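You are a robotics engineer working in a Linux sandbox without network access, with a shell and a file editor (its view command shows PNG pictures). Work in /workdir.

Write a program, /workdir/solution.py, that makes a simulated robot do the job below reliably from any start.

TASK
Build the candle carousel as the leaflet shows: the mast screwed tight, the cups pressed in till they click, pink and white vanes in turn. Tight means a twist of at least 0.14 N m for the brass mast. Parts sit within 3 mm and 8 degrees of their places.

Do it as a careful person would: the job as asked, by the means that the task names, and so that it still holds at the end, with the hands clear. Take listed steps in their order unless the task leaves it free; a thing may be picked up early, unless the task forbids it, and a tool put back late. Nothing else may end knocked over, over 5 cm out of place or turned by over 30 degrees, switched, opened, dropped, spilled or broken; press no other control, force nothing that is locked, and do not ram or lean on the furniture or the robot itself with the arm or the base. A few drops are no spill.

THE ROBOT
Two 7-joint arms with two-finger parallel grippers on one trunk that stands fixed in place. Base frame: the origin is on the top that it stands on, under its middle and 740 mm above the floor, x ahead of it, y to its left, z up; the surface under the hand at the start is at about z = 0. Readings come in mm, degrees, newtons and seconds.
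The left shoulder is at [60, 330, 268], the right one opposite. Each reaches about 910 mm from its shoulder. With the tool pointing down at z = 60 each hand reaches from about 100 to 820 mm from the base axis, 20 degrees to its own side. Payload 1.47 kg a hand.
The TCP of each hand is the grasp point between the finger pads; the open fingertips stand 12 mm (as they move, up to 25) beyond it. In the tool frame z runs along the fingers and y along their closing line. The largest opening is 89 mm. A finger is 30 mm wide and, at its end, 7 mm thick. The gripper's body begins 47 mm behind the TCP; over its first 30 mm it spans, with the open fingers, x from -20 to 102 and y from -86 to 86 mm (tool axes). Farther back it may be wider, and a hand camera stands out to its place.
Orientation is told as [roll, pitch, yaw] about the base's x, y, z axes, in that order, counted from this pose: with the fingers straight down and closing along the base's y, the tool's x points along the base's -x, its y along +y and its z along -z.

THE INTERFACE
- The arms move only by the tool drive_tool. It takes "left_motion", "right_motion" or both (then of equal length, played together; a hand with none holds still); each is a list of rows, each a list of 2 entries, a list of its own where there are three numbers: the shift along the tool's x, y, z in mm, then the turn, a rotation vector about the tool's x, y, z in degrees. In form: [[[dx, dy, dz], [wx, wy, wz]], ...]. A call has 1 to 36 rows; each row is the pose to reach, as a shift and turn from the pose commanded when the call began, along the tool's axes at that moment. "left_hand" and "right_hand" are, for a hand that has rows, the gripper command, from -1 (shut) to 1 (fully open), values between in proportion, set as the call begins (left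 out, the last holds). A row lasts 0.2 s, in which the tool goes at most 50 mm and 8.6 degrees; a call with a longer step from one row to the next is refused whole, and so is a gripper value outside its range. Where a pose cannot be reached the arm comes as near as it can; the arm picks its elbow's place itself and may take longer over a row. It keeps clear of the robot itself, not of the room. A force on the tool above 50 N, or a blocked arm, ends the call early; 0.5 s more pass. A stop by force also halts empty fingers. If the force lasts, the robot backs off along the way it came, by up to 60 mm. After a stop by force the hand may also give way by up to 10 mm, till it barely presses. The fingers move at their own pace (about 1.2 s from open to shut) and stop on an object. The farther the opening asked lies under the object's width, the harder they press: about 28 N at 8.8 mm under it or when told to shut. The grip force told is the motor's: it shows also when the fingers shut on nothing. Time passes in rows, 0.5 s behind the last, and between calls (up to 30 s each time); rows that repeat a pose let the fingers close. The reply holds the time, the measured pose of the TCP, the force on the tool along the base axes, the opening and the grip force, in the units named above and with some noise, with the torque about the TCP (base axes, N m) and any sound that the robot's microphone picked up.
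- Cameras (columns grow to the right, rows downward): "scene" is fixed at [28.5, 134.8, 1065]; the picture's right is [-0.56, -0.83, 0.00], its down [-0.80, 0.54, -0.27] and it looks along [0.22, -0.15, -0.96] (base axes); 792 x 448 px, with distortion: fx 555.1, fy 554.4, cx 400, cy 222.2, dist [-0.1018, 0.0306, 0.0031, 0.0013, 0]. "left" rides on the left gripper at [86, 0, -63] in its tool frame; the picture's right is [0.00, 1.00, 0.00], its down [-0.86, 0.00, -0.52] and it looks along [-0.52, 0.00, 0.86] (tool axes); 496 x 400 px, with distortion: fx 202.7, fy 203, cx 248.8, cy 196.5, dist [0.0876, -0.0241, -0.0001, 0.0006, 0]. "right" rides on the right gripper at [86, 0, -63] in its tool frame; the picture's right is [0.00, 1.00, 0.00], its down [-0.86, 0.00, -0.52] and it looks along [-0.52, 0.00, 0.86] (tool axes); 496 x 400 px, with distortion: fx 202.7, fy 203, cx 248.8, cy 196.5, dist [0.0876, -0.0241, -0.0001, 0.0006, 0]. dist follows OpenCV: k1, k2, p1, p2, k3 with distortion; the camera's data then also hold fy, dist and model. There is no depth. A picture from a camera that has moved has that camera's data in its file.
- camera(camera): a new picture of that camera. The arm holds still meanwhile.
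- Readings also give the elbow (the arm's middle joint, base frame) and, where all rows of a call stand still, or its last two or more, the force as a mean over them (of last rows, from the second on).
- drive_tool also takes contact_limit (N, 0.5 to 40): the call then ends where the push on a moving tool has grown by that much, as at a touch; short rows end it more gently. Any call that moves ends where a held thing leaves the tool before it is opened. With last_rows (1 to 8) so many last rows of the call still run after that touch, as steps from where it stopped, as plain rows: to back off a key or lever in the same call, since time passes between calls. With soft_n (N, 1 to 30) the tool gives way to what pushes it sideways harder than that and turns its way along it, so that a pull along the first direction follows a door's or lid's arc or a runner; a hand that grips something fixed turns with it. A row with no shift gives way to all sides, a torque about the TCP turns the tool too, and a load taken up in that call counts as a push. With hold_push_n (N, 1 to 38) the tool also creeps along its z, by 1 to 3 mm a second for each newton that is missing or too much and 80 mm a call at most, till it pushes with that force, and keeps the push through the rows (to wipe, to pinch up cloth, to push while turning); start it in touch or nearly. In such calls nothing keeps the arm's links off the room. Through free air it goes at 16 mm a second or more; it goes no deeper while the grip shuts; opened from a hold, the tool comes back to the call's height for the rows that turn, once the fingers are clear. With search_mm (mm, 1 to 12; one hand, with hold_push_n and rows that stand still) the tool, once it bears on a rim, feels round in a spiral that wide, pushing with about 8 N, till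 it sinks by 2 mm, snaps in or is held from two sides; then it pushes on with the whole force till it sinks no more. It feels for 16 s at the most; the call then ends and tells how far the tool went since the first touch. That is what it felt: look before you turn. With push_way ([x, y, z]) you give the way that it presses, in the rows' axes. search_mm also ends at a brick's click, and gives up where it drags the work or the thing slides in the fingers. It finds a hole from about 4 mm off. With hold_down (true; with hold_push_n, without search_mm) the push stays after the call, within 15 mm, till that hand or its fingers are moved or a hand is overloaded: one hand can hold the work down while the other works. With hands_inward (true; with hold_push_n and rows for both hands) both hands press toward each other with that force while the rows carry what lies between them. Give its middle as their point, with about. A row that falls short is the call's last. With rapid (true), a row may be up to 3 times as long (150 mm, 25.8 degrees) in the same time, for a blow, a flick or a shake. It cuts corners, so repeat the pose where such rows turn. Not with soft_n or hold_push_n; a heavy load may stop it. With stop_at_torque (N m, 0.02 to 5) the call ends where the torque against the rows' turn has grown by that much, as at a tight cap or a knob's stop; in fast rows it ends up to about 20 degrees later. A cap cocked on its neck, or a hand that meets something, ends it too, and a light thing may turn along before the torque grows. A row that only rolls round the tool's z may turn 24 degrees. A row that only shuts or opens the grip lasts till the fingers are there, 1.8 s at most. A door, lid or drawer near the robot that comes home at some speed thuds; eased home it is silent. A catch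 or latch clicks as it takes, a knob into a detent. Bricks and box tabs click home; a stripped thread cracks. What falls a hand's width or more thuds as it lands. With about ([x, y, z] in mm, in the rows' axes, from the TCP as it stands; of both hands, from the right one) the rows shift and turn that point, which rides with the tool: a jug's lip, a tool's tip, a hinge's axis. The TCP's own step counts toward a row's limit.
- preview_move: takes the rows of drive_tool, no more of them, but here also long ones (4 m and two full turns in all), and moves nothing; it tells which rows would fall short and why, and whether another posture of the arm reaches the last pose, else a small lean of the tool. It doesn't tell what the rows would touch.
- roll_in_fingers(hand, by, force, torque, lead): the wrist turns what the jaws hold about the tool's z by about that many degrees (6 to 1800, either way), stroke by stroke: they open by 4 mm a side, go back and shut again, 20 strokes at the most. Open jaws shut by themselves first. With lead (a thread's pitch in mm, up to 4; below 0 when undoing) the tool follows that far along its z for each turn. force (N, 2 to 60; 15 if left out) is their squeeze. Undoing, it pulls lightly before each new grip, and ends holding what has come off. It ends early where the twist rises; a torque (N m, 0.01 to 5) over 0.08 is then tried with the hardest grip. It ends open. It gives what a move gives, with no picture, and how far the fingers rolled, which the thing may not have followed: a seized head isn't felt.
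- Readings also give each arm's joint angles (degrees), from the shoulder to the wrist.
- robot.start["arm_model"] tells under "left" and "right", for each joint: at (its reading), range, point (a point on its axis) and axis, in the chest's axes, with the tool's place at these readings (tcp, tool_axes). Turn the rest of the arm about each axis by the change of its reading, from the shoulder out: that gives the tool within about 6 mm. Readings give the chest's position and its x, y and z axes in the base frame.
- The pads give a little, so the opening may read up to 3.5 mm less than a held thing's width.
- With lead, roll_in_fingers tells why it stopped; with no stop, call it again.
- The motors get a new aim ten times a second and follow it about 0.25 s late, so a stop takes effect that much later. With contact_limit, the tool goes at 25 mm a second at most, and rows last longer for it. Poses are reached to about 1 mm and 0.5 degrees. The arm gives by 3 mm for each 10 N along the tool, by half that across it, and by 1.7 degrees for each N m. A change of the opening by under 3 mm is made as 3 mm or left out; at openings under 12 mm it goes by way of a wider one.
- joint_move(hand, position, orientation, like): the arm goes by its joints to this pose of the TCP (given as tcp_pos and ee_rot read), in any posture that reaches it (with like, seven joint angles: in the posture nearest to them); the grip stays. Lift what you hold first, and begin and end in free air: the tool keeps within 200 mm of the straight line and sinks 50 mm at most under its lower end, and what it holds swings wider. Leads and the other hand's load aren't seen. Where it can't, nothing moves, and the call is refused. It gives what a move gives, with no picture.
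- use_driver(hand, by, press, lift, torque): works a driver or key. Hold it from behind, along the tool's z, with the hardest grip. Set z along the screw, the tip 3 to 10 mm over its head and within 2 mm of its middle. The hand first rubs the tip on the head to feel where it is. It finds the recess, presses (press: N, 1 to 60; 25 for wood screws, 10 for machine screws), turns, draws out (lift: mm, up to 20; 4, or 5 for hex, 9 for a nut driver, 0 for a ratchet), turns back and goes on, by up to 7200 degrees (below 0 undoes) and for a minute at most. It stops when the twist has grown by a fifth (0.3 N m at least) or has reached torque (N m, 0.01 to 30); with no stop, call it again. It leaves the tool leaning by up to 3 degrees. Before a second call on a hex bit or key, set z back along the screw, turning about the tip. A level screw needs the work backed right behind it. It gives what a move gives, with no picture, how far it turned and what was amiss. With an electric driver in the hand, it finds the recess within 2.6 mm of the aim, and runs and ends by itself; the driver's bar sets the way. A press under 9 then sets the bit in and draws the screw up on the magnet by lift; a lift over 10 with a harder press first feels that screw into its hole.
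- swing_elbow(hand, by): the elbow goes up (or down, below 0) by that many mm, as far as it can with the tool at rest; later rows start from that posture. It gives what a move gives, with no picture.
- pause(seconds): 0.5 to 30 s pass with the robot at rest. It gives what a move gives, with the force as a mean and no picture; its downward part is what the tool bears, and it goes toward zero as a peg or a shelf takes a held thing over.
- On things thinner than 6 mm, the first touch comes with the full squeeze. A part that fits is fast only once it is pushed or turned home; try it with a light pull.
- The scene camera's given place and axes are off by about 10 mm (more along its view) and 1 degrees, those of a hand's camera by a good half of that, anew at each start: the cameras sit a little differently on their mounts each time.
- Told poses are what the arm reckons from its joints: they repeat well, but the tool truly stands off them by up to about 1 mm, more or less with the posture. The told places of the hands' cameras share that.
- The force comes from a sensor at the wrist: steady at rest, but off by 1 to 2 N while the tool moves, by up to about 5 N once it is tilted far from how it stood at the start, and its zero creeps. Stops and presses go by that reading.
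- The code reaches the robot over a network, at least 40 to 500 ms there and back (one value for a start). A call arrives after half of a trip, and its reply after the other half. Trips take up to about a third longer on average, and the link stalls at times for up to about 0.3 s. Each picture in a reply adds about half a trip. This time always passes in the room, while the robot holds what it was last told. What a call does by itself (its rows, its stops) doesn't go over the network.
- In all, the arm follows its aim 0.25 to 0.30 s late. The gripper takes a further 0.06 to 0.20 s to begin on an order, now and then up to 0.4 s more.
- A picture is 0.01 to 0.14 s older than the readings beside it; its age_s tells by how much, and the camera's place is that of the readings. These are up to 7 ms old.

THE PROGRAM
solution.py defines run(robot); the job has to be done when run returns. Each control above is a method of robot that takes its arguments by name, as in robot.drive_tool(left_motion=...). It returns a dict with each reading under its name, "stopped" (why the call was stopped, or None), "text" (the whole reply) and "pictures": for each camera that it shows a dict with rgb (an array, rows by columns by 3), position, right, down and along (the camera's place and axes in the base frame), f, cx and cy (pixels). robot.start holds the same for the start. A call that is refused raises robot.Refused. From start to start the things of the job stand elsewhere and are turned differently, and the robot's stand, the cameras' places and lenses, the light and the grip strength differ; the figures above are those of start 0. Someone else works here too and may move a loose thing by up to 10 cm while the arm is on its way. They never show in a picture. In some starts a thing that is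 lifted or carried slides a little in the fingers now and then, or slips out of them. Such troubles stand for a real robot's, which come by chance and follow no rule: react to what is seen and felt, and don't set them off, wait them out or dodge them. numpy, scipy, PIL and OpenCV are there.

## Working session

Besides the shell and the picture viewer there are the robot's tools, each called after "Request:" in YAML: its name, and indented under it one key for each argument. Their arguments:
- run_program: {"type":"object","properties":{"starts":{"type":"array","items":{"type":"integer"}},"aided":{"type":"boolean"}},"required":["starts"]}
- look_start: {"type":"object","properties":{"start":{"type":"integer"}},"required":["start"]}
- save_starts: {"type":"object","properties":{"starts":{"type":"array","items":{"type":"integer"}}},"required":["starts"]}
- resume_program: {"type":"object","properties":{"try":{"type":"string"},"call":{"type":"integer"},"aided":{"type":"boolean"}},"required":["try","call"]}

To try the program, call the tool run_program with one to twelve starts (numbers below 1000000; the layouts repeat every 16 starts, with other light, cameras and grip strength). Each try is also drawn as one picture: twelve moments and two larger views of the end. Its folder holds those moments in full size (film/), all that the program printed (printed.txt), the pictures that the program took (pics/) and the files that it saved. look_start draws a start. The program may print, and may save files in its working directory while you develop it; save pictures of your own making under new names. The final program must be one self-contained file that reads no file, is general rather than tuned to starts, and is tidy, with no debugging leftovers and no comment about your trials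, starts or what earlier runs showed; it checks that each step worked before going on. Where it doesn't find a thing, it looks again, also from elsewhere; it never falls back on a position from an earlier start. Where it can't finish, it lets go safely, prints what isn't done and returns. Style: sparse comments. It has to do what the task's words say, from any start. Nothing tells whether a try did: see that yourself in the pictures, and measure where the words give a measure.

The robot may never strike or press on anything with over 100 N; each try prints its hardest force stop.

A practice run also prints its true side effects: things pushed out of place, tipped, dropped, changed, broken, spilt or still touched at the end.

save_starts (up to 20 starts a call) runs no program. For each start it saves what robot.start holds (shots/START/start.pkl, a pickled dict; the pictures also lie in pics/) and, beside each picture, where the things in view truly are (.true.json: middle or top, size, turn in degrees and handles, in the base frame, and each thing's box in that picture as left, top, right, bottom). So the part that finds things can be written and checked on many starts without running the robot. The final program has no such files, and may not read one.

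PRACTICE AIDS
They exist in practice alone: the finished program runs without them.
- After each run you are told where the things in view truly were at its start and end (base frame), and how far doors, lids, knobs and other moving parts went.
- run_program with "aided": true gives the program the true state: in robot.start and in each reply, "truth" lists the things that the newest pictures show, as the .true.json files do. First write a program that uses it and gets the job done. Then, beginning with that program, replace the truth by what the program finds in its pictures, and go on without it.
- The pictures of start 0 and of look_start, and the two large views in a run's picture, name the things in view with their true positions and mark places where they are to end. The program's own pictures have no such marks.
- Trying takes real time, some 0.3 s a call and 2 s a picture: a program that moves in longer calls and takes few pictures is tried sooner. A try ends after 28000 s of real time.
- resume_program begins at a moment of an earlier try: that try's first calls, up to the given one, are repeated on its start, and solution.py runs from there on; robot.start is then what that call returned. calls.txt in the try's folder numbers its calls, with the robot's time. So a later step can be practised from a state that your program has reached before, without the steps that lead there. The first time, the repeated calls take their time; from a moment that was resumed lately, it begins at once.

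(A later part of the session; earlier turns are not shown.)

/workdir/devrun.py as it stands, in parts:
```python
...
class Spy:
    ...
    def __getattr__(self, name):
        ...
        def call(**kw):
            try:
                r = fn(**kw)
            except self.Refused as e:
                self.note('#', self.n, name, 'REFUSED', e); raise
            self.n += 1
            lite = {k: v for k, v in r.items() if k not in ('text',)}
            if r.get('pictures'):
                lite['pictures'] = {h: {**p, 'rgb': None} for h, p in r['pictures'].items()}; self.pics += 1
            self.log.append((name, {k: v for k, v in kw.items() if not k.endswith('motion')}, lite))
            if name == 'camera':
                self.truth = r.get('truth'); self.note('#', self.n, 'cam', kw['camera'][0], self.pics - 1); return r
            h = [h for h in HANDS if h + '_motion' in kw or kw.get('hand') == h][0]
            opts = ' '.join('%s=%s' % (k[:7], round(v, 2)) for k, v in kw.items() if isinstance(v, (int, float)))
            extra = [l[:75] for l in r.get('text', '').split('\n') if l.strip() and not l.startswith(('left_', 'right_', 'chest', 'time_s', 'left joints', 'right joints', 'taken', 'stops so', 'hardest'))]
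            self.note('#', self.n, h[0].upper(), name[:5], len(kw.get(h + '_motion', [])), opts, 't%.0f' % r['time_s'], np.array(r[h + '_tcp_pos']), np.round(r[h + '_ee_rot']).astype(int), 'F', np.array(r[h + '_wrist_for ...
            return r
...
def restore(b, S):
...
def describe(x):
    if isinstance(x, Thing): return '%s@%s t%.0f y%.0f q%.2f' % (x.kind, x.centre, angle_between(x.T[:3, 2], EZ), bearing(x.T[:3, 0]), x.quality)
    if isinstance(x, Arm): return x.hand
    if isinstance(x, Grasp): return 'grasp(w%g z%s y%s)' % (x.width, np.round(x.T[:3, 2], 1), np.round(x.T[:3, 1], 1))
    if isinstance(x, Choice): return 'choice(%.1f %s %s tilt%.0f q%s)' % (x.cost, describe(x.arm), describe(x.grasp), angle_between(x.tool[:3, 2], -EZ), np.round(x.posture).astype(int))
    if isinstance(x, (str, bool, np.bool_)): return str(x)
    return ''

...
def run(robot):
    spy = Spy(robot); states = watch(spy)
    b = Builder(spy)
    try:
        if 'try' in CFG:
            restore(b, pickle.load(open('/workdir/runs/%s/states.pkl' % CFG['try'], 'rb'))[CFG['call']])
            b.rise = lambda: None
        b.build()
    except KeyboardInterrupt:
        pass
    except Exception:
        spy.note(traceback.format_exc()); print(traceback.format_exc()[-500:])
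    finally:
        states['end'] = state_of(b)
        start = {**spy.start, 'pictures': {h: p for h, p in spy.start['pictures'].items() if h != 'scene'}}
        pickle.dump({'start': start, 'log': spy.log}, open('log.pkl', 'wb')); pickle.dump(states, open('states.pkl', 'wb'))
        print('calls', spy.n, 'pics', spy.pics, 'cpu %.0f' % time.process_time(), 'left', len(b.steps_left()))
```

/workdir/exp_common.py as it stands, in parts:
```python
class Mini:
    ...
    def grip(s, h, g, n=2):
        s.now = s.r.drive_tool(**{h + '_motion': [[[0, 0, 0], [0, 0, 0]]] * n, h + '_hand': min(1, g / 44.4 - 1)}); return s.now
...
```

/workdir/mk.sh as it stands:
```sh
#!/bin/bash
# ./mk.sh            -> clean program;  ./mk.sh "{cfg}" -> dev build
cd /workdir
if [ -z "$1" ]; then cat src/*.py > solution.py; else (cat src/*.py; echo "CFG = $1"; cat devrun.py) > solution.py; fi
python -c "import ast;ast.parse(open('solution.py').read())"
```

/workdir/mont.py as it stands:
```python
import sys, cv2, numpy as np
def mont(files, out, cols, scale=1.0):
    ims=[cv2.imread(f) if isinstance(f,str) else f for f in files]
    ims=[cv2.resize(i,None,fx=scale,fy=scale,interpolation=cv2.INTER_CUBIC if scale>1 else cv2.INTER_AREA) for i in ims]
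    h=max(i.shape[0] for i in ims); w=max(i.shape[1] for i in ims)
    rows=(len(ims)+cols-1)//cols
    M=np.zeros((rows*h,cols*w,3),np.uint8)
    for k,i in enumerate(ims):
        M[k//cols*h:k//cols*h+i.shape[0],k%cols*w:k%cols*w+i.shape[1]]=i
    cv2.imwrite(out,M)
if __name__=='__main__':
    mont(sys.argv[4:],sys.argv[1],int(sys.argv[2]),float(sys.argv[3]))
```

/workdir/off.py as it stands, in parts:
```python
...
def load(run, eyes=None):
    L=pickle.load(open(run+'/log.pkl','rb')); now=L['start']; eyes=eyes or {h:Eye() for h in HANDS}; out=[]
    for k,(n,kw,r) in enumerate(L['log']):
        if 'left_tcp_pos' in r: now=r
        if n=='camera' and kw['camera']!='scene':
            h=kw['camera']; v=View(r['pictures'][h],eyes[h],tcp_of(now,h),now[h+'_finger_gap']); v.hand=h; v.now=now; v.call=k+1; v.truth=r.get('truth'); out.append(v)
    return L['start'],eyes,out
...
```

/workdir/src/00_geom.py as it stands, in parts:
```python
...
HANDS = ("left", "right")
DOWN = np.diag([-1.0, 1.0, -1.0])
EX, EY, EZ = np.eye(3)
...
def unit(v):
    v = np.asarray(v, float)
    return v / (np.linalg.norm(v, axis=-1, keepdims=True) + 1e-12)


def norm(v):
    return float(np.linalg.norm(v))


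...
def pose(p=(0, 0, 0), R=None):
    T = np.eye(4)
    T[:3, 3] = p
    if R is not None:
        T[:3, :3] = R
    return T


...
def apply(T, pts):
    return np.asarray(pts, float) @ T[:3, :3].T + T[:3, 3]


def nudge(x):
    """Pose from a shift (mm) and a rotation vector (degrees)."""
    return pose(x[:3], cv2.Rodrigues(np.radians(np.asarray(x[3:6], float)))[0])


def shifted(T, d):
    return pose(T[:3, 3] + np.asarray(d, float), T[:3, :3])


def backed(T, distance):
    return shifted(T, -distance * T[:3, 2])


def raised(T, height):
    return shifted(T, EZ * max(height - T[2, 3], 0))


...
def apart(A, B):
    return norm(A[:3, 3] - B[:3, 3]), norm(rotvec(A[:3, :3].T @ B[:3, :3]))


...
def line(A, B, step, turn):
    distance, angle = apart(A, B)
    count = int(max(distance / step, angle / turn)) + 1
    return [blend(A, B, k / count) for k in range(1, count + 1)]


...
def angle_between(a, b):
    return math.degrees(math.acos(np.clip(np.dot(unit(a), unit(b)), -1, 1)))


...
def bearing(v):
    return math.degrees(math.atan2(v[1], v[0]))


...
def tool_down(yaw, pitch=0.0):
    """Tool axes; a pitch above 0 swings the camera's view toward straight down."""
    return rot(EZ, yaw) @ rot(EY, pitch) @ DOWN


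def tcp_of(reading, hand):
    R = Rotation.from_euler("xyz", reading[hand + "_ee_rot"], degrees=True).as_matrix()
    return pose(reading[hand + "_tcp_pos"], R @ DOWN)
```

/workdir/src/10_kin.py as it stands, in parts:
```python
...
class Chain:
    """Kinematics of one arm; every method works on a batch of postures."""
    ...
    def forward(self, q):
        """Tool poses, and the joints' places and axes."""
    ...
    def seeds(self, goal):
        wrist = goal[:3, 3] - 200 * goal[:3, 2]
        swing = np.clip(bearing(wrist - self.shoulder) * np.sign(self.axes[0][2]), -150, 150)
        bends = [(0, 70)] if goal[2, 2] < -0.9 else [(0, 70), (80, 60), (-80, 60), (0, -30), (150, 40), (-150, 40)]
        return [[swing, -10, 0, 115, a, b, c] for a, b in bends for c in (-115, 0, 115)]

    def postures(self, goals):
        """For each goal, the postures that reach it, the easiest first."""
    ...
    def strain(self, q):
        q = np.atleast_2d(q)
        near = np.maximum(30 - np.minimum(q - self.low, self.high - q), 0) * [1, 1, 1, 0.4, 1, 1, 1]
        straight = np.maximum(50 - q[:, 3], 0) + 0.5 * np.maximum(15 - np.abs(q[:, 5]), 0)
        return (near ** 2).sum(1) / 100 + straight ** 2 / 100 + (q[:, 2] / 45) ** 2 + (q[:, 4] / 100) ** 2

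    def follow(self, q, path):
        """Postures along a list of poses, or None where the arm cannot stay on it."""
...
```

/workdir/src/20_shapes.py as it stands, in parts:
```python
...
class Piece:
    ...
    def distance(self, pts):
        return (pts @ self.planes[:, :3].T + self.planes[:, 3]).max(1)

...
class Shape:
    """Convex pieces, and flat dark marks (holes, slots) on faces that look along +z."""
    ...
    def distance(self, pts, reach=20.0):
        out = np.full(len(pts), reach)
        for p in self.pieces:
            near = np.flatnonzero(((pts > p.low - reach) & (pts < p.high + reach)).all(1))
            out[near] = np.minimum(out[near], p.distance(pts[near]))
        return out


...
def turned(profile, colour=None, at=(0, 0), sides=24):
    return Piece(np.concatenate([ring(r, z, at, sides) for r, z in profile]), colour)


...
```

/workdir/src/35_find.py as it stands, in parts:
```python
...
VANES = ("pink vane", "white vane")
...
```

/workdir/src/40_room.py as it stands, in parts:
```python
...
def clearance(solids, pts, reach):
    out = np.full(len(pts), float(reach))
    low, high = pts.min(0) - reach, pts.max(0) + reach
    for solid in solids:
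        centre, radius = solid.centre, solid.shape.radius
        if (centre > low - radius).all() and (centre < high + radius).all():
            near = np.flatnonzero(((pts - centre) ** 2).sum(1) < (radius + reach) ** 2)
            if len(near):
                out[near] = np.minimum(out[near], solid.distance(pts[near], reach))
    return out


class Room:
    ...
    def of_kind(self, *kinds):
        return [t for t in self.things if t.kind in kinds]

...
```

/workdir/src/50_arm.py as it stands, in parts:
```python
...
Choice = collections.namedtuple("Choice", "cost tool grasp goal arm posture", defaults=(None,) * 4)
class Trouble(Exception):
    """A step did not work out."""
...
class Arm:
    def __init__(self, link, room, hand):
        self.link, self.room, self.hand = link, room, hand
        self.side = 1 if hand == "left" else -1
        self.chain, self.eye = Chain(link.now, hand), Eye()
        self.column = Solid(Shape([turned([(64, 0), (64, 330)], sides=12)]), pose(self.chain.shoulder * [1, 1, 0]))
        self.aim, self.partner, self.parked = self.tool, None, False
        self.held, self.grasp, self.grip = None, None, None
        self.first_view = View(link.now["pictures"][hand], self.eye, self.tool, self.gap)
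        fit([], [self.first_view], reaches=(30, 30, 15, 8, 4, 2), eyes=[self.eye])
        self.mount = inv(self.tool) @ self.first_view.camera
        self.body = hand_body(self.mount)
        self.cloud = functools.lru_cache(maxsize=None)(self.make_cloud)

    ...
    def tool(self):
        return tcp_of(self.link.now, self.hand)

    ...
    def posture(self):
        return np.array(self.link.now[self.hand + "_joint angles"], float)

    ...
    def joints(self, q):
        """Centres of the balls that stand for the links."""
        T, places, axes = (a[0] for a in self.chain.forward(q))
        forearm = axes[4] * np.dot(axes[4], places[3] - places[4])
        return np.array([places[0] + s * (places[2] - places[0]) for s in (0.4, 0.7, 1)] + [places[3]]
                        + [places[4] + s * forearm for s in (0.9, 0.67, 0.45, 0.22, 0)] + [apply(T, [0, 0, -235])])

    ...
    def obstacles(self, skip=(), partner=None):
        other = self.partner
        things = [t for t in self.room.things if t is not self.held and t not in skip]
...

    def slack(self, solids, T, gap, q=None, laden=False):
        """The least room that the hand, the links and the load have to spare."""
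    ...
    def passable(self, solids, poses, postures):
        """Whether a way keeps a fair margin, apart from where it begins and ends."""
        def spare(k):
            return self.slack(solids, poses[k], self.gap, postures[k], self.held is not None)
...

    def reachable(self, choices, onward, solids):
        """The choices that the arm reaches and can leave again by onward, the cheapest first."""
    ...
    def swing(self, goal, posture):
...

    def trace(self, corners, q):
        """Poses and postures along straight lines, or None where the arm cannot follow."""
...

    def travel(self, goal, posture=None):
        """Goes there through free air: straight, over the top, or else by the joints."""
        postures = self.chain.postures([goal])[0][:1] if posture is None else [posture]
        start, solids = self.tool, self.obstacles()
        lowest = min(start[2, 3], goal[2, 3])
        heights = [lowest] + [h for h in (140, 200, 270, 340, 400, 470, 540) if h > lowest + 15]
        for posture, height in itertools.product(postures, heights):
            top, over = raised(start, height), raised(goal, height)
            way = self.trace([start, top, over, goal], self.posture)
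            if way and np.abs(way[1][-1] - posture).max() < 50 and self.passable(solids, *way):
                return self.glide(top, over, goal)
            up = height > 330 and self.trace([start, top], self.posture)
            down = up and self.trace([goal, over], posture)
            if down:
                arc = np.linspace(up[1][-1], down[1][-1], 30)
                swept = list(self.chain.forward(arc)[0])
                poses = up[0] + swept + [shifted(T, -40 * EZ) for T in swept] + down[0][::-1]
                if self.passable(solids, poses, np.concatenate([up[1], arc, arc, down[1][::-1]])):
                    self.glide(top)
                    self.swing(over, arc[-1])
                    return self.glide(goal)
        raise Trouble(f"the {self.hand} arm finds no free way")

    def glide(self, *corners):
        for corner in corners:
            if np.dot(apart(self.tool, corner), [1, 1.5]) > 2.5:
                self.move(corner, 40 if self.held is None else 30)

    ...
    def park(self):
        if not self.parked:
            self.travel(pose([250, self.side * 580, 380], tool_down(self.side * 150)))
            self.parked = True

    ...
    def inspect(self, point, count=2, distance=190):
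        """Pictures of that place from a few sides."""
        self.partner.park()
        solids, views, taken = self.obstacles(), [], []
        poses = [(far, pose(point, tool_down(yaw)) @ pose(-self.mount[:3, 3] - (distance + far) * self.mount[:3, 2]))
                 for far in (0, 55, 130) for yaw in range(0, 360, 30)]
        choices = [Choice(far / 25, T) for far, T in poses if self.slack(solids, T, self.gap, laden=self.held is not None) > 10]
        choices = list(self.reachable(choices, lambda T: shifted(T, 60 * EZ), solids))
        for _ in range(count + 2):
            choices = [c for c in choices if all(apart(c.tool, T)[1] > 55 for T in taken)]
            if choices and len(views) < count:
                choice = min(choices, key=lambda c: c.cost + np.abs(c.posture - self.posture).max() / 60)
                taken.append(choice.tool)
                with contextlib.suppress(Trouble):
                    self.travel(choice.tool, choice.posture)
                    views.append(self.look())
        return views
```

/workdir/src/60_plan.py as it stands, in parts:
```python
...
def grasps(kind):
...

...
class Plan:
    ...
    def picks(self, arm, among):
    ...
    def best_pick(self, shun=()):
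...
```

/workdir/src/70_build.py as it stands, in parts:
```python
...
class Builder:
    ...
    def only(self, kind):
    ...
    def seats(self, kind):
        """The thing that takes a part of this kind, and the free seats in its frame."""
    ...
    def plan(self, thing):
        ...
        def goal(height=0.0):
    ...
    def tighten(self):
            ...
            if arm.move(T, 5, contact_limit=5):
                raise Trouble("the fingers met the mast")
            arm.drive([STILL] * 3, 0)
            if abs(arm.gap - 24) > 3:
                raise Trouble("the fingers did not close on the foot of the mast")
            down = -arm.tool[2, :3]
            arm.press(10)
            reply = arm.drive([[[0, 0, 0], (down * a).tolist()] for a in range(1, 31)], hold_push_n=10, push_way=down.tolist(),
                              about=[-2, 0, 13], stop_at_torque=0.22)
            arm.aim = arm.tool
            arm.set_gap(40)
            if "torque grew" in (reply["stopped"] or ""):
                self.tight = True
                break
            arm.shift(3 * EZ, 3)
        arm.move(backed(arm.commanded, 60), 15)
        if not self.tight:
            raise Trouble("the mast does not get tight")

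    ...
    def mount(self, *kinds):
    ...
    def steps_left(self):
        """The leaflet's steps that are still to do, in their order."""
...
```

```bash
cd /workdir; ls runs | tail -1; cat runs/019_start0/printed.txt | tail; grep -v " cam " runs/019_start0/trace.txt | cut -c1-200 | tail -40
```

```text
019_start0
calls 40 pics 15 cpu 20 left 18
# 1 L drive 4  t2 [381.8 260.7 379.7] [0 0 0] F [ 0.1  0.2 -0.4] g 88.8
# 2 R drive 5  t3 [ 437.2 -151.6  380.9] [0 0 0] F [-0.1  0.4  0.3] g 88.8
==== step at call 2 mount a mast cpu 1
>> survey
# 3 R joint 0  t7 [ 249.7 -579.6  380.2] [   0    0 -150] F [-0.3  0.3  0.5] g 88.8
# 4 L joint 0  t12 [428.  592.5 339.8] [   0   15 -142] F [-0.1  0.1  0. ] g 88.8
# 5 L drive 3  t13 [428.  592.8 275.3] [   0   15 -142] F [0.4 0.  0.1] g 88.8
# 7 L drive 6  t15 [415.8 408.9 274.9] [   0   15 -169] F [0.  0.2 0. ] g 88.8
# 9 L drive 6  t18 [417.8 228.2 274.5] [  0  15 165] F [-0.1  0.3  0.2] g 88.8
# 11 L drive 17  t23 [288.8 261.8 275.1] [ 0 15 55] F [ 0.2 -0.1  0.1] g 88.8
# 13 L drive 7  t25 [261.3 483.9 275.3] [ 0 15 81] F [0. 0. 0.] g 88.8
# 15 L drive 3  t27 [261.9 483.3 340. ] [ 0 15 81] F [ 0.2 -0.1 -0.1] g 88.8
# 16 L joint 0  t30 [232.5 692.  340.2] [  0  15 108] F [-0.1  0.1 -0.3] g 88.8
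# 17 L drive 3  t31 [232.5 691.4 275.1] [  0  15 108] F [-0.2  0.3  0. ] g 88.8
# 19 L drive 8  t34 [250.  579.1 379.9] [  0   0 150] F [-0.1  0.3 -0.1] g 88.8
# 20 R drive 8  t36 [ 416.4 -408.1  275.8] [  0  15 168] F [-0.3  0.2  0. ] g 88.8
# 22 R drive 6  t39 [ 417.1 -227.5  275.6] [   0   15 -165] F [-0.1  0.1  0.6] g 88.8
# 24 R drive 3  t41 [ 416.6 -228.   339.6] [   0   15 -165] F [-0.2  0.2  0.2] g 88.8
# 25 R joint 0  t43 [431.2 -43.  339.9] [   0   15 -139] F [-0.1  0.2  0.3] g 88.8
# 26 R drive 3  t45 [431.6 -43.4 275.8] [   0   15 -139] F [-0.4  0.2  0.1] g 88.8
# 28 R drive 17  t50 [307.1 -31.3 276.2] [  0  15 -29] F [0.  0.2 0.3] g 88.8
# 30 R drive 7  t52 [ 287.5 -263.3  275.5] [  0  15 -55] F [-0.5  0.3  0.2] g 88.8
# 32 R drive 7  t55 [ 260.8 -484.9  275. ] [  0  15 -81] F [-0.1  0.   0.2] g 88.8
# 34 R drive 12  t75 [ 249.7 -580.1  380. ] [   0    0 -150] F [-0.3  0.1  0.1] g 88.8
# 35 L drive 11  t78 [390.7 359.5 126.6] [  0   0 150] F [-0.5  0.3 -0.1] g 88.8
# 37 L drive 10  t82 [380.4 349.7 126. ] [ 0  0 90] F [-0.3  0.4  0. ] g 88.8
# 39 L drive 10  t85 [365.5 353.8 125.7] [ 0  0 30] F [-0.5  0.4 -0.1] g 88.8
   found base:0.88 vane:0.74 cand:0.87 hub:0.89 mast:0.80 cup:0.73 cup:0.70 cup:0.66 cup:0.65 cand:0.71 cand:0.71 cand:0.70 cand:0.68 pink:0.86 pink:0.80 pink:0.77 whit:0.85 whit:0.83 whit:0.83 deck:0
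```

```bash
cd /workdir; cat > tr.sh <<'EOF'
#!/bin/bash
# ./tr.sh RUN from-pattern n  : compact trace
f=$(ls -d runs/$1*| head -1)/trace.txt
if [ "$2" = "s" ]; then grep -v "^#" $f | cut -c1-${4:-190} | tail -n ${3:-60}; else grep -v " cam " $f | sed -E 's/  +/ /g; s/\[ /[/g' | cut -c1-${4:-170} | tail -n ${3:-40}; fi
EOF
./mk.sh "dict()"
```

```text
(no output)
```

Request:
run_program:
  starts: [0]
  aided: true

```text
start 0: the program ran to its end; ended at 87 s after 40 calls; force stops 0; side effects: none; picture: runs/020_start0/film.png
truly, at the start (base frame, mm): carousel base middle [322.0, 78.0, 17.0], turned -104.0 degrees; toadstool deck middle [377.0, 364.0, 28.0], turned -92.0 degrees; red chime candle middle [276.0, 389.0, 39.0], turned -92.0 degrees; red chime candle middle [274.0, 349.0, 39.0], turned -92.0 degrees; red chime candle middle [273.0, 309.0, 39.0], turned -92.0 degrees; red chime candle middle [272.0, 269.0, 39.0], turned -92.0 degrees; rotor hub middle [229.0, -141.0, 46.0], turned -90.0 degrees; pink vane middle [429.0, -81.0, 31.0], turned -90.0 degrees; white vane middle [146.0, -131.0, 8.0], turned 101.0 degrees; pink vane middle [180.0, -35.0, 17.0], turned -72.0 degrees; white vane middle [263.0, -276.0, 15.0], turned -69.0 degrees; pink vane middle [317.0, -192.0, 24.0], turned 138.0 degrees; white vane middle [485.0, -201.0, 8.0], turned -138.0 degrees; brass mast middle [380.0, 276.0, 92.0], turned -92.0 degrees; brass candle cup middle [100.0, 198.0, 13.0], turned -85.0 degrees; brass candle cup middle [142.0, 436.0, 13.0], turned 97.0 degrees
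truly, at the end (base frame, mm): carousel base middle [322.0, 78.0, 17.0], turned -104.0 degrees; toadstool deck middle [377.0, 364.0, 28.0], turned -92.0 degrees; red chime candle middle [276.0, 389.0, 39.0], turned -92.0 degrees; red chime candle middle [274.0, 349.0, 39.0], turned -92.0 degrees; red chime candle middle [273.0, 309.0, 39.0], turned -92.0 degrees; red chime candle middle [272.0, 269.0, 39.0], turned -92.0 degrees; rotor hub middle [229.0, -141.0, 46.0], turned -90.0 degrees; pink vane middle [429.0, -81.0, 31.0], turned -90.0 degrees; white vane middle [146.0, -131.0, 8.0], turned 101.0 degrees; pink vane middle [180.0, -35.0, 17.0], turned -72.0 degrees; white vane middle [263.0, -276.0, 15.0], turned -69.0 degrees; pink vane middle [317.0, -192.0, 24.0], turned 138.0 degrees; white vane middle [485.0, -201.0, 8.0], turned -138.0 degrees; brass mast middle [380.0, 276.0, 92.0], turned -92.0 degrees; brass candle cup middle [100.0, 198.0, 13.0], turned -85.0 degrees; brass candle cup middle [142.0, 92.0, 13.0], turned 69.0 degrees
File "solution.py", line 1694, in mount
    arm = next((a for a in self.arms if a.held), None) or self.fetch(kinds)
                                                          ~~~~~~~~~~^^^^^^^
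  File "solution.py", line 1476, in fetch
    pick = self.plan(thing).best_pick(self.shun)
  File "solution.py", line 1816, in inner
    r = fn(self, *a, **k)
  File "solution.py", line 1324, in best_pick
    best = Choice(math.inf)
TypeError: Choice.__new__() missing 1 required positional argument: 'tool'

calls 40 pics 15 cpu 21 left 18
```

```bash
cd /workdir; ./tr.sh 020 s 70
```

```text
==== step at call 2 mount a mast cpu 0
>> survey
   found base:0.87 vane:0.73 cand:0.87 hub:0.90 mast:0.81 cup:0.70 cup:0.67 cup:0.63 cup:0.62 cand:0.73 cand:0.72 cand:0.69 cand:0.69 pink:0.85 pink:0.82 pink:0.79 whit:0.84 whit:0.83 whit:0
Traceback (most recent call last):
  File "solution.py", line 1842, in run
    b.build()
    ~~~~~~~^^
  File "solution.py", line 1732, in build
    self.step()
    ~~~~~~~~~^^
  File "solution.py", line 1816, in inner
    r = fn(self, *a, **k)
  File "solution.py", line 1723, in step
    self.steps_left()[0][1]()
    ~~~~~~~~~~~~~~~~~~~~~~~^^
  File "solution.py", line 1694, in mount
    arm = next((a for a in self.arms if a.held), None) or self.fetch(kinds)
                                                          ~~~~~~~~~~^^^^^^^
  File "solution.py", line 1476, in fetch
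    pick = self.plan(thing).best_pick(self.shun)
  File "solution.py", line 1816, in inner
    r = fn(self, *a, **k)
  File "solution.py", line 1324, in best_pick
    best = Choice(math.inf)
TypeError: Choice.__new__() missing 1 required positional argument: 'tool'
```

```bash
cd /workdir; sed -i 's/best = Choice(math.inf)/best = Choice(math.inf, None)/' src/60_plan.py
cat > mock.py <<'EOF'
exec(open('off.py').read())
CFG={}
exec(open('devrun.py').read())
class Fake:
    def behind(self,*a): return self
class Mock:
    class Refused(Exception): pass
    def __init__(s,start,now):
        s.start=start; s.now={**start,**now}; s.ch={h:Chain(start,h) for h in HANDS}; s.width=24; s.t=0; s.swings=0
    def put(s,h,T,q):
        n=dict(s.now); n[h+'_tcp_pos']=T[:3,3].tolist(); n[h+'_ee_rot']=Rotation.from_matrix(T[:3,:3]@DOWN).as_euler('xyz',degrees=True).tolist(); n[h+'_joint angles']=list(q); n['stopped']=None; n['text']='snap stopped'; s.now=n
    def drive_tool(s,**k):
        h='left' if 'left_motion' in k else 'right'; A=tcp_of(s.now,h); q=np.array(s.now[h+'_joint angles'])
        rows=k[h+'_motion']; assert len(rows)<=36
        if 'stop_at_torque' in k: s.put(h,A,q); s.now['stopped']='torque grew'; return s.now
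        P=[A@nudge(np.concatenate(r)) for r in rows]
        for a,b in zip([A]+P,P): d,w=apart(a,b); assert d<=50 and w<=8.6,(d,w)
        Q=s.ch[h].follow(q,[T for a,b in zip([A]+P,P) for T in line(a,b,14,5)])
        if Q is None: print('MOCK cannot follow',h,q.round(),P[-1][:3,3]); s.put(h,A,q); return s.now
        s.put(h,P[-1],Q[-1]); s.t+=len(rows)*.2+1
        if h+'_hand' in k: s.now[h+'_finger_gap']=s.width if k[h+'_hand']==-1 else (k[h+'_hand']+1)*44.4
        return s.now
    def joint_move(s,hand,position,orientation,like):
        s.swings+=1; s.put(hand,pose(position,Rotation.from_euler('xyz',orientation,degrees=True).as_matrix()@DOWN),like); return s.now
    def roll_in_fingers(s,**k): return s.now
def mocked(run,key='end'):
    L=pickle.load(open(run+'/log.pkl','rb')); SS=pickle.load(open(run+'/states.pkl','rb'))
    if key=='first': key=min(k for k in SS if k!='end' and SS[k]['things'])
    S=SS[key]; m=Mock(L['start'],S['now']); b=Builder(m); b.link.now=m.now; restore(b,S)
    for a in b.arms: a.aim=a.tool
    return m,b
if __name__=='__main__' and len(sys.argv)>1:
    runs=[glob.glob('runs/'+r+'*')[0] for r in sys.argv[1].split(',')]
    MB=[mocked(r,'first') for r in runs]
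    Arm.look=lambda s:Fake(); Builder.track=lambda *a:True; Builder.study_grip=lambda *a:None; Builder.seated=lambda *a:True
    misfit=lambda *a:0; fit=lambda *a,**k:None
    oc=Builder.close
    def close(s,arm,thing,g): s.link.robot.width=g.width; oc(s,arm,thing,g); s.link.robot.width=24
    Builder.close=close
    out=[]
    ot=Builder.take
    def take(s,t,p,v): out.append('%s:%s%g/t%.0f/c%.0f'%(t.kind[:3],p.arm.hand[0].upper(),p.grasp.width,angle_between(p.tool[:3,2],-EZ),p.cost)); ot(s,t,p,v)
    Builder.take=take
    op=Builder.pass_over
    def po(s,g,p,sec): out[-1]+='>%g'%sec.width; return op(s,g,p,sec)
    Builder.pass_over=po
    opu=Builder.put
    def pu(s,a,c):
        if a.held.kind in VANES: out[-1]+='(%s)'%('hub' if a.grip[0,0]<0 else 'out')
        opu(s,a,c)
    Builder.put=pu
    for r,(m,b) in zip(runs,MB):
        out.clear(); t0=time.time()
        try:
            while b.steps_left(): b.steps_left()[0][1]()
        except Trouble as e:
            out.append('TROUBLE %s [%s]'%(e,'>'.join(f.name for f in traceback.extract_tb(e.__traceback__)[1:])))
        print(r[5:],'%.0fs sw%d'%(time.time()-t0,m.swings),' '.join(out),flush=True)
EOF
python mock.py 020
```

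```text
020_start0 4s sw0 mas:L8/t0/c1 TROUBLE no deck is found where it can be taken [mount>fetch]
```

```bash
cd /workdir; cat > t19.py <<'EOF'
sys_argv=None
import sys; sys.argv=sys.argv[:1]
exec(open('mock.py').read())
m,b=mocked('runs/020_start0','first')
mast=b.only('mast'); base=b.only('base'); host,seats=b.seats('mast'); mast.T=host.T@seats[0]; mast.host=host; mast.seat=seats[0]
print([describe(t) for t in b.room.of_kind('deck')])
t=b.only('deck'); P=b.plan(t); a=b.arms[0]
print(len(a.cloud(60)[0]))
for g in P.grasps[:1]:
    T=t.T@g.T; pts,need=a.cloud(round(g.opening)); W=apply(T,pts)
    for s in a.obstacles(partner=[]):
        d=s.distance(W)-need
        if d.min()<5: print(getattr(s,'kind',0),d.min(),pts[d.argmin()])
    T=P.goals[0]@g.T
    for h in (0,50,100,130):
        W=apply(shifted(T,h*EZ),pts)
        for s in a.obstacles([t],partner=[]):
            d=s.distance(W)-need
            if d.min()<5: print(h,getattr(s,'kind',0),d.min(),pts[d.argmin()])
print(len(P.picks(a,P.grasps)),[describe(P.best_put(a,f)) for f in {g.family for g in P.grasps if g.final}])
EOF
python t19.py
```

```text
['deck@[376.4 364.8  27.7] t0 y30 q0.62']
2488
candle tray 2.2985983224600446 [15.3 41.7 18.9]
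deck 4.338469188616745 [  7.  -34.   18.9]
0 ['', '', 'choice(0.0 left  tilt50 q[ 55  32  -1 104 -15  92 -14])', 'choice(0.0 left  tilt41 q[ 44  27   0 108   0  86   0])']
```

```bash
cd /workdir; cat >> t19.py <<'EOF'
for g in P.grasps[:24:2]:
    T=t.T@g.T; print(bearing(T[:3,2]).__round__(),[round(a.slack(a.obstacles(partner=[]),backed(T,d),g.opening),1) for d in (0,14,32,60)],round(a.slack(a.obstacles([t],[]),T,g.width),1),[q.round().tolist() for q in a.chain.postures([T])[0]][:1])
EOF
python t19.py | tail -12
```

```text
-150 [np.float64(2.0), np.float64(5.0), np.float64(9.0), np.float64(7.4)] 0.0 [[-15.0, 23.0, 1.0, 123.0, 11.0, 74.0, 9.0]]
-120 [np.float64(2.0), np.float64(5.0), np.float64(14.0), np.float64(15.0)] 0.0 [[-24.0, 18.0, 1.0, 131.0, 25.0, 67.0, 20.0]]
-90 [np.float64(2.0), np.float64(5.0), np.float64(13.0), np.float64(15.0)] 0.0 [[-30.0, 10.0, 1.0, 144.0, 43.0, 57.0, 27.0]]
-60 [np.float64(2.0), np.float64(5.0), np.float64(6.0), np.float64(15.0)] 0.0 [[-28.0, 1.0, 0.0, 158.0, 69.0, 45.0, 31.0]]
-30 [np.float64(1.0), np.float64(3.0), np.float64(7.0), np.float64(13.0)] 0.0 [[-16.0, -7.0, -1.0, 167.0, 108.0, 31.0, 29.0]]
0 [np.float64(-7.0), np.float64(1.0), np.float64(6.0), np.float64(15.0)] -7.0 [[42.0, 42.0, -57.0, 178.0, -31.0, -75.0, -152.0]]
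30 [np.float64(-9.0), np.float64(-9.0), np.float64(0.0), np.float64(10.0)] -9.0 [[-3.0, -8.0, 2.0, 168.0, -131.0, 25.0, -23.0]]
60 [np.float64(1.0), np.float64(5.0), np.float64(7.0), np.float64(15.0)] 0.0 [[12.0, -3.0, 0.0, 163.0, -83.0, 39.0, -31.0]]
90 [np.float64(1.0), np.float64(5.0), np.float64(14.0), np.float64(15.0)] 0.0 [[18.0, 6.0, -1.0, 150.0, -53.0, 52.0, -29.0]]
120 [np.float64(1.0), np.float64(-1.0), np.float64(-5.0), np.float64(-4.4)] 0.0 [[14.0, 15.0, -1.0, 137.0, -32.0, 63.0, -23.0]]
150 [np.float64(-91.7), np.float64(-95.1), np.float64(-95.6), np.float64(-102.4)] -91.7 [[6.0, 22.0, -1.0, 126.0, -17.0, 72.0, -14.0]]
180 [np.float64(-105.7), np.float64(-109.1), np.float64(-123.5), np.float64(-130.4)] -105.7 [[-4.0, 25.0, -0.0, 121.0, -3.0, 76.0, -3.0]]
```

```bash
cd /workdir; sed -i 's/out = np.full(len(pts), reach)/out = np.full(len(pts), reach, float)/; s/out = np.full(len(pts), float(reach))/out = np.full(len(pts), reach, float)/' src/20_shapes.py src/40_room.py; python mock.py 020
```

```text
020_start0 11s sw0 mas:L8/t0/c1 dec:L57.4/t41/c4 TROUBLE the cup is not where it was [mount>fetch>confirm]
```

```bash
cd /workdir; python - <<'EOF'
p='src/50_arm.py'; s=open(p).read()
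old=s[s.index('        poses = [(far, pose(point'):s.index('        choices = list(self.reachable(choices, lambda T: shifted(T, 60')]
s=s.replace(old,'''        choices = []
        for far, pitch, yaw in itertools.product((0, 55, 130), (0, -22), range(0, 360, 30)):
            T = pose(point, tool_down(yaw, pitch)) @ pose(-self.mount[:3, 3] - (distance + far) * self.mount[:3, 2])
            if self.slack(solids, T, self.gap, laden=self.held is not None) > 10:
                choices.append(Choice(far / 25 - pitch / 11, T))
''')
open(p,'w').write(s)
EOF
python mock.py 020; cat >> t19.py <<'EOF'
print('---')
for c in b.room.of_kind('cup'):
    print(describe(c),describe(b.plan(c).best_pick()))
EOF
python t19.py | tail -4
```

```text
020_start0 15s sw1 mas:L8/t0/c1 dec:L57.4/t41/c4 cup:R19.4/t25/c13 TROUBLE the right arm finds no free way [mount>fetch>take>take>travel]
cup@[141.7 435.7  12.4] t0 y-27 q0.70 choice(12.6 right grasp(w19.4 z[-0.3  0.3 -0.9] y[-0.7 -0.7  0. ]) tilt25 q[ 81  59   1  66  18  34 140])
cup@[ 99.8 197.8  12.7] t0 y-44 q0.67 choice(3.7 right grasp(w19.4 z[-0. -0. -1.] y[-1.  -0.3  0. ]) tilt0 q[  69   28   17  114  -13   39 -147])
cup@[152.  153.2  12. ] t0 y-12 q0.63 choice(3.5 right grasp(w19.4 z[-0. -0. -1.] y[ 1. -0.  0.]) tilt0 q[ 79  21   0 124   0  35   1])
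cup@[141.7  90.8  11.7] t0 y-24 q0.62 choice(3.5 right grasp(w19.4 z[-0. -0. -1.] y[1.  0.3 0. ]) tilt0 q[ 79  12   0 138   0  30  -2])
```

```bash
cd /workdir; python - <<'EOF'
p='src/10_kin.py'; s=open(p).read()
s=s.replace('''        bends = [(0, 70)] if goal[2, 2] < -0.9 else [(0, 70), (80, 60), (-80, 60), (0, -30), (150, 40), (-150, 40)]
''','''        plain = goal[2, 2] < -0.9 and norm(wrist - self.shoulder) > 260
        bends = [(0, 70)] if plain else [(0, 70), (80, 60), (-80, 60), (0, -30), (150, 40), (-150, 40)]
''')
open(p,'w').write(s)
EOF
cat > t19.py <<'EOF'
import sys; sys.argv=sys.argv[:1]
exec(open('mock.py').read())
m,b=mocked('runs/020_start0','first')
c=b.room.of_kind('cup')[0]; P=b.plan(c); a=b.arms[0]
for pk in P.picks(a,P.grasps)[:8]: print(describe(pk))
for yaw in range(0,360,45):
    T=pose([142,436,39],tool_down(yaw)); print(yaw,round(a.slack(a.obstacles(partner=[]),T,30),1),[(q.round().astype(int).tolist(),round(a.chain.strain(q)[0],1)) for q in a.chain.postures([T])[0]][:2])
EOF
python t19.py
```

```text
choice(6.2 left grasp(w19.4 z[-0. -0. -1.] y[ 1. -0.  0.]) tilt0 q[-118  -21   49  170 -146  -29  142])
choice(6.2 left grasp(w19.4 z[-0. -0. -1.] y[ 1. -0.  0.]) tilt0 q[-118  -21   49  170 -146  -29  142])
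choice(6.2 left grasp(w19.4 z[-0. -0. -1.] y[ 0.9 -0.5  0. ]) tilt0 q[  17  -23  -51  170  142  -30 -144])
choice(6.2 left grasp(w19.4 z[-0. -0. -1.] y[ 0.9 -0.5  0. ]) tilt0 q[  17  -23  -51  170  142  -30 -144])
choice(6.2 left grasp(w19.4 z[-0. -0. -1.] y[-0.5  0.9  0. ]) tilt0 q[ 11 -20 -47 169 148 -28  -2])
choice(6.2 left grasp(w19.4 z[-0. -0. -1.] y[-0.5  0.9  0. ]) tilt0 q[ 11 -20 -47 169 148 -28  -2])
choice(6.2 left grasp(w19.4 z[-0. -0. -1.] y[-0.5 -0.9  0. ]) tilt0 q[ 11 -20 -47 169 148 -28 118])
choice(6.2 left grasp(w19.4 z[-0. -0. -1.] y[-0.5 -0.9  0. ]) tilt0 q[ 11 -20 -47 169 148 -28 118])
0 1.5 [([11, -20, -47, 169, 148, -29, -6], np.float64(3.9)), ([-116, -20, 47, 169, -148, -29, -99], np.float64(3.9))]
45 -47.0 [([11, -20, -47, 169, 148, -29, 39], np.float64(3.9)), ([-116, -20, 47, 169, -148, -29, -54], np.float64(3.9))]
90 -3.4 [([11, -20, -47, 169, 148, -29, 84], np.float64(3.9)), ([-116, -20, 47, 169, -148, -29, -9], np.float64(3.9))]
135 0.7 [([11, -20, -47, 169, 148, -29, 129], np.float64(3.9)), ([-116, -20, 47, 169, -148, -29, 36], np.float64(3.9))]
180 1.5 [([-116, -20, 47, 169, -148, -29, 81], np.float64(3.9)), ([-13, -13, -31, 167, 164, -25, 151], np.float64(7.6))]
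225 1.5 [([11, -20, -48, 169, 148, -29, -140], np.float64(3.9)), ([-116, -20, 47, 169, -148, -29, 126], np.float64(3.9))]
270 1.5 [([11, -20, -47, 169, 148, -29, -96], np.float64(3.9)), ([-78, -12, 21, 166, -170, -25, -157], np.float64(11.2))]
315 0.7 [([11, -20, -47, 169, 148, -29, -51], np.float64(3.9)), ([-113, -19, 46, 169, -150, -28, -141], np.float64(4.0))]
```

```bash
cd /workdir; python - <<'EOF'
p='src/50_arm.py'; s=open(p).read()
a=s.index('    def travel(self'); b=s.index('    def glide(')
s=s[:a]+'''    def climb(self, T, height):
        """The corners of a way up from that pose, ending within easy reach."""
        out = (T[:3, 3] - 200 * T[:3, 2] - self.chain.shoulder) * [1, 1, 0]
        pull = np.clip(norm(out), 230, 560) - norm(out)
        if height <= 200 or abs(pull) < 10:
            return [T, raised(T, height)]
        return [T, raised(T, 170), shifted(raised(T, height), pull * unit(out))]

    def travel(self, goal, posture=None):
        """Goes there through free air: straight, over the top, or else by the joints."""
        postures = self.chain.postures([goal])[0][:1] if posture is None else [posture]
        start, solids = self.tool, self.obstacles()
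        lowest = min(start[2, 3], goal[2, 3])
        heights = [0] + [h for h in (140, 200, 270, 340, 400, 470, 540) if h > min(lowest + 15, 380)]
        for posture, height in itertools.product(postures, heights):
            rise, fall = self.climb(start, height), self.climb(goal, height)
            way = self.trace(rise + fall[::-1], self.posture)
            if way and np.abs(way[1][-1] - posture).max() < 50 and self.passable(solids, *way):
                return self.glide(rise + fall[::-1])
            up = height > 330 and self.trace(rise, self.posture)
            down = up and self.trace(fall, posture)
            if down:
                arc = np.linspace(up[1][-1], down[1][-1], 30)
                swept = list(self.chain.forward(arc)[0])
                poses = up[0] + swept + [shifted(T, -40 * EZ) for T in swept] + down[0][::-1]
                if self.passable(solids, poses, np.concatenate([up[1], arc, arc, down[1][::-1]])):
                    self.glide(rise)
                    self.swing(fall[-1], arc[-1])
                    return self.glide(fall[::-1])
        raise Trouble(f"the {self.hand} arm finds no free way")

'''+s[b:]
s=s.replace('def glide(self, *corners)','def glide(self, corners)')
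s=s.replace('[250, self.side * 580, 380], tool_down(self.side * 150)','[170, self.side * 640, 400], tool_down(self.side * 170)')
s=s.replace('Shape([turned([(64, 0), (64, 330)], sides=12)])','Shape([turned([(64, 0), (64, 190)], sides=12), turned([(78, 190), (78, 330)], sides=12)])')
open(p,'w').write(s)
EOF
python mock.py 020
```

```text
020_start0 11s sw0 mas:L8/t0/c1 dec:L57.4/t41/c4 cup:L19.4/t0/c7 TROUBLE the left arm finds no free way [mount>fetch>take>take>travel]
```

```bash
cd /workdir; cat > t19.py <<'EOF'
import sys; sys.argv=sys.argv[:1]
exec(open('mock.py').read())
m,b=mocked('runs/020_start0','first')
c=b.room.of_kind('cup')[0]; P=b.plan(c); a=b.arms[0]
for x in b.arms: x.parked=False; x.park()
m.now['left_finger_gap']=30
pk=P.best_pick(); print(describe(pk)); G=backed(pk.tool,60); S=a.obstacles()
for h in (340,400,470):
    f=a.climb(G,h); d=a.trace(f,pk.posture); print(h,None if d is None else (d[1][-1].round(),[round(a.slack(S,T,30,q)) for T,q in zip(*d)]))
for x in b.arms:
    for pk in P.picks(x,[g for g in P.grasps if g.cost>=4])[:40:8]: print(describe(pk))
print([describe(P.best_put(a,f)) for f in {g.family for g in P.grasps if g.final}])
EOF
python t19.py
```

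```text
choice(7.5 left grasp(w19.4 z[-0. -0. -1.] y[0.9 0.5 0. ]) tilt0 q[ 11 -20 -47 169 148 -28 -92])
340 (array([  20.,  -34.,  -43.,  119.,  158.,  -87., -103.]), [2, 2, 2, 2, 2, 2, 2, 8, 15, 15, 15, 15, 15, 15, 15, 15, 15, 15, 15, 15, 15])
400 None
470 None
choice(7.9 left grasp(w19.4 z[-0.1 -0.4 -0.9] y[ 1.  -0.3 -0. ]) tilt25 q[-51 -22   0 173  -1  54  -1])
choice(9.3 left grasp(w19.4 z[-0.4 -0.6 -0.7] y[ 0.9 -0.5  0. ]) tilt48 q[-41   5   0 154  -7  69  -3])
choice(10.3 left grasp(w19.4 z[-0.3 -0.3 -0.9] y[-0.7  0.7 -0. ]) tilt25 q[-66 -29  34 175   9  54 153])
choice(11.5 left grasp(w19.4 z[-0.1 -0.4 -0.9] y[-1.   0.3  0. ]) tilt25 q[-94 -33  54 172  28  60 156])
choice(11.9 left grasp(w19.4 z[ 0.2 -0.4 -0.9] y[ 0.9  0.5 -0. ]) tilt25 q[ -13   30  -69  153 -139  -51  152])
choice(7.2 right grasp(w19.4 z[-0.3  0.3 -0.9] y[-0.7 -0.7  0. ]) tilt25 q[ 81  59   1  66  18  34 140])
choice(8.7 right grasp(w19.4 z[-0.4  0.1 -0.9] y[ 0.3  1.  -0. ]) tilt25 q[ 77  70   3  43  23  56 -71])
choice(10.9 right grasp(w19.4 z[-0.5  0.5 -0.7] y[0.7 0.7 0. ]) tilt48 q[  78   54    7   79   80   15 -102])
['choice(1.5 left  tilt25 q[  22   12    3  134   26   52 -143])', 'choice(1.2 left  tilt0 q[ 46   9   0 139   0  32  17])', 'choice(1.2 left  tilt0 q[ 46   9   0 139   0  32  17])', 'choice(1.4 left  tilt25 q[ 54  15   0 129  -2  62  -3])', 'choice(1.5 left  tilt48 q[ 60  40  -1  95 -21  89 -21])', 'choice(1.7 left  tilt48 q[ 77  30 -12 114 -33  71 147])']
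```

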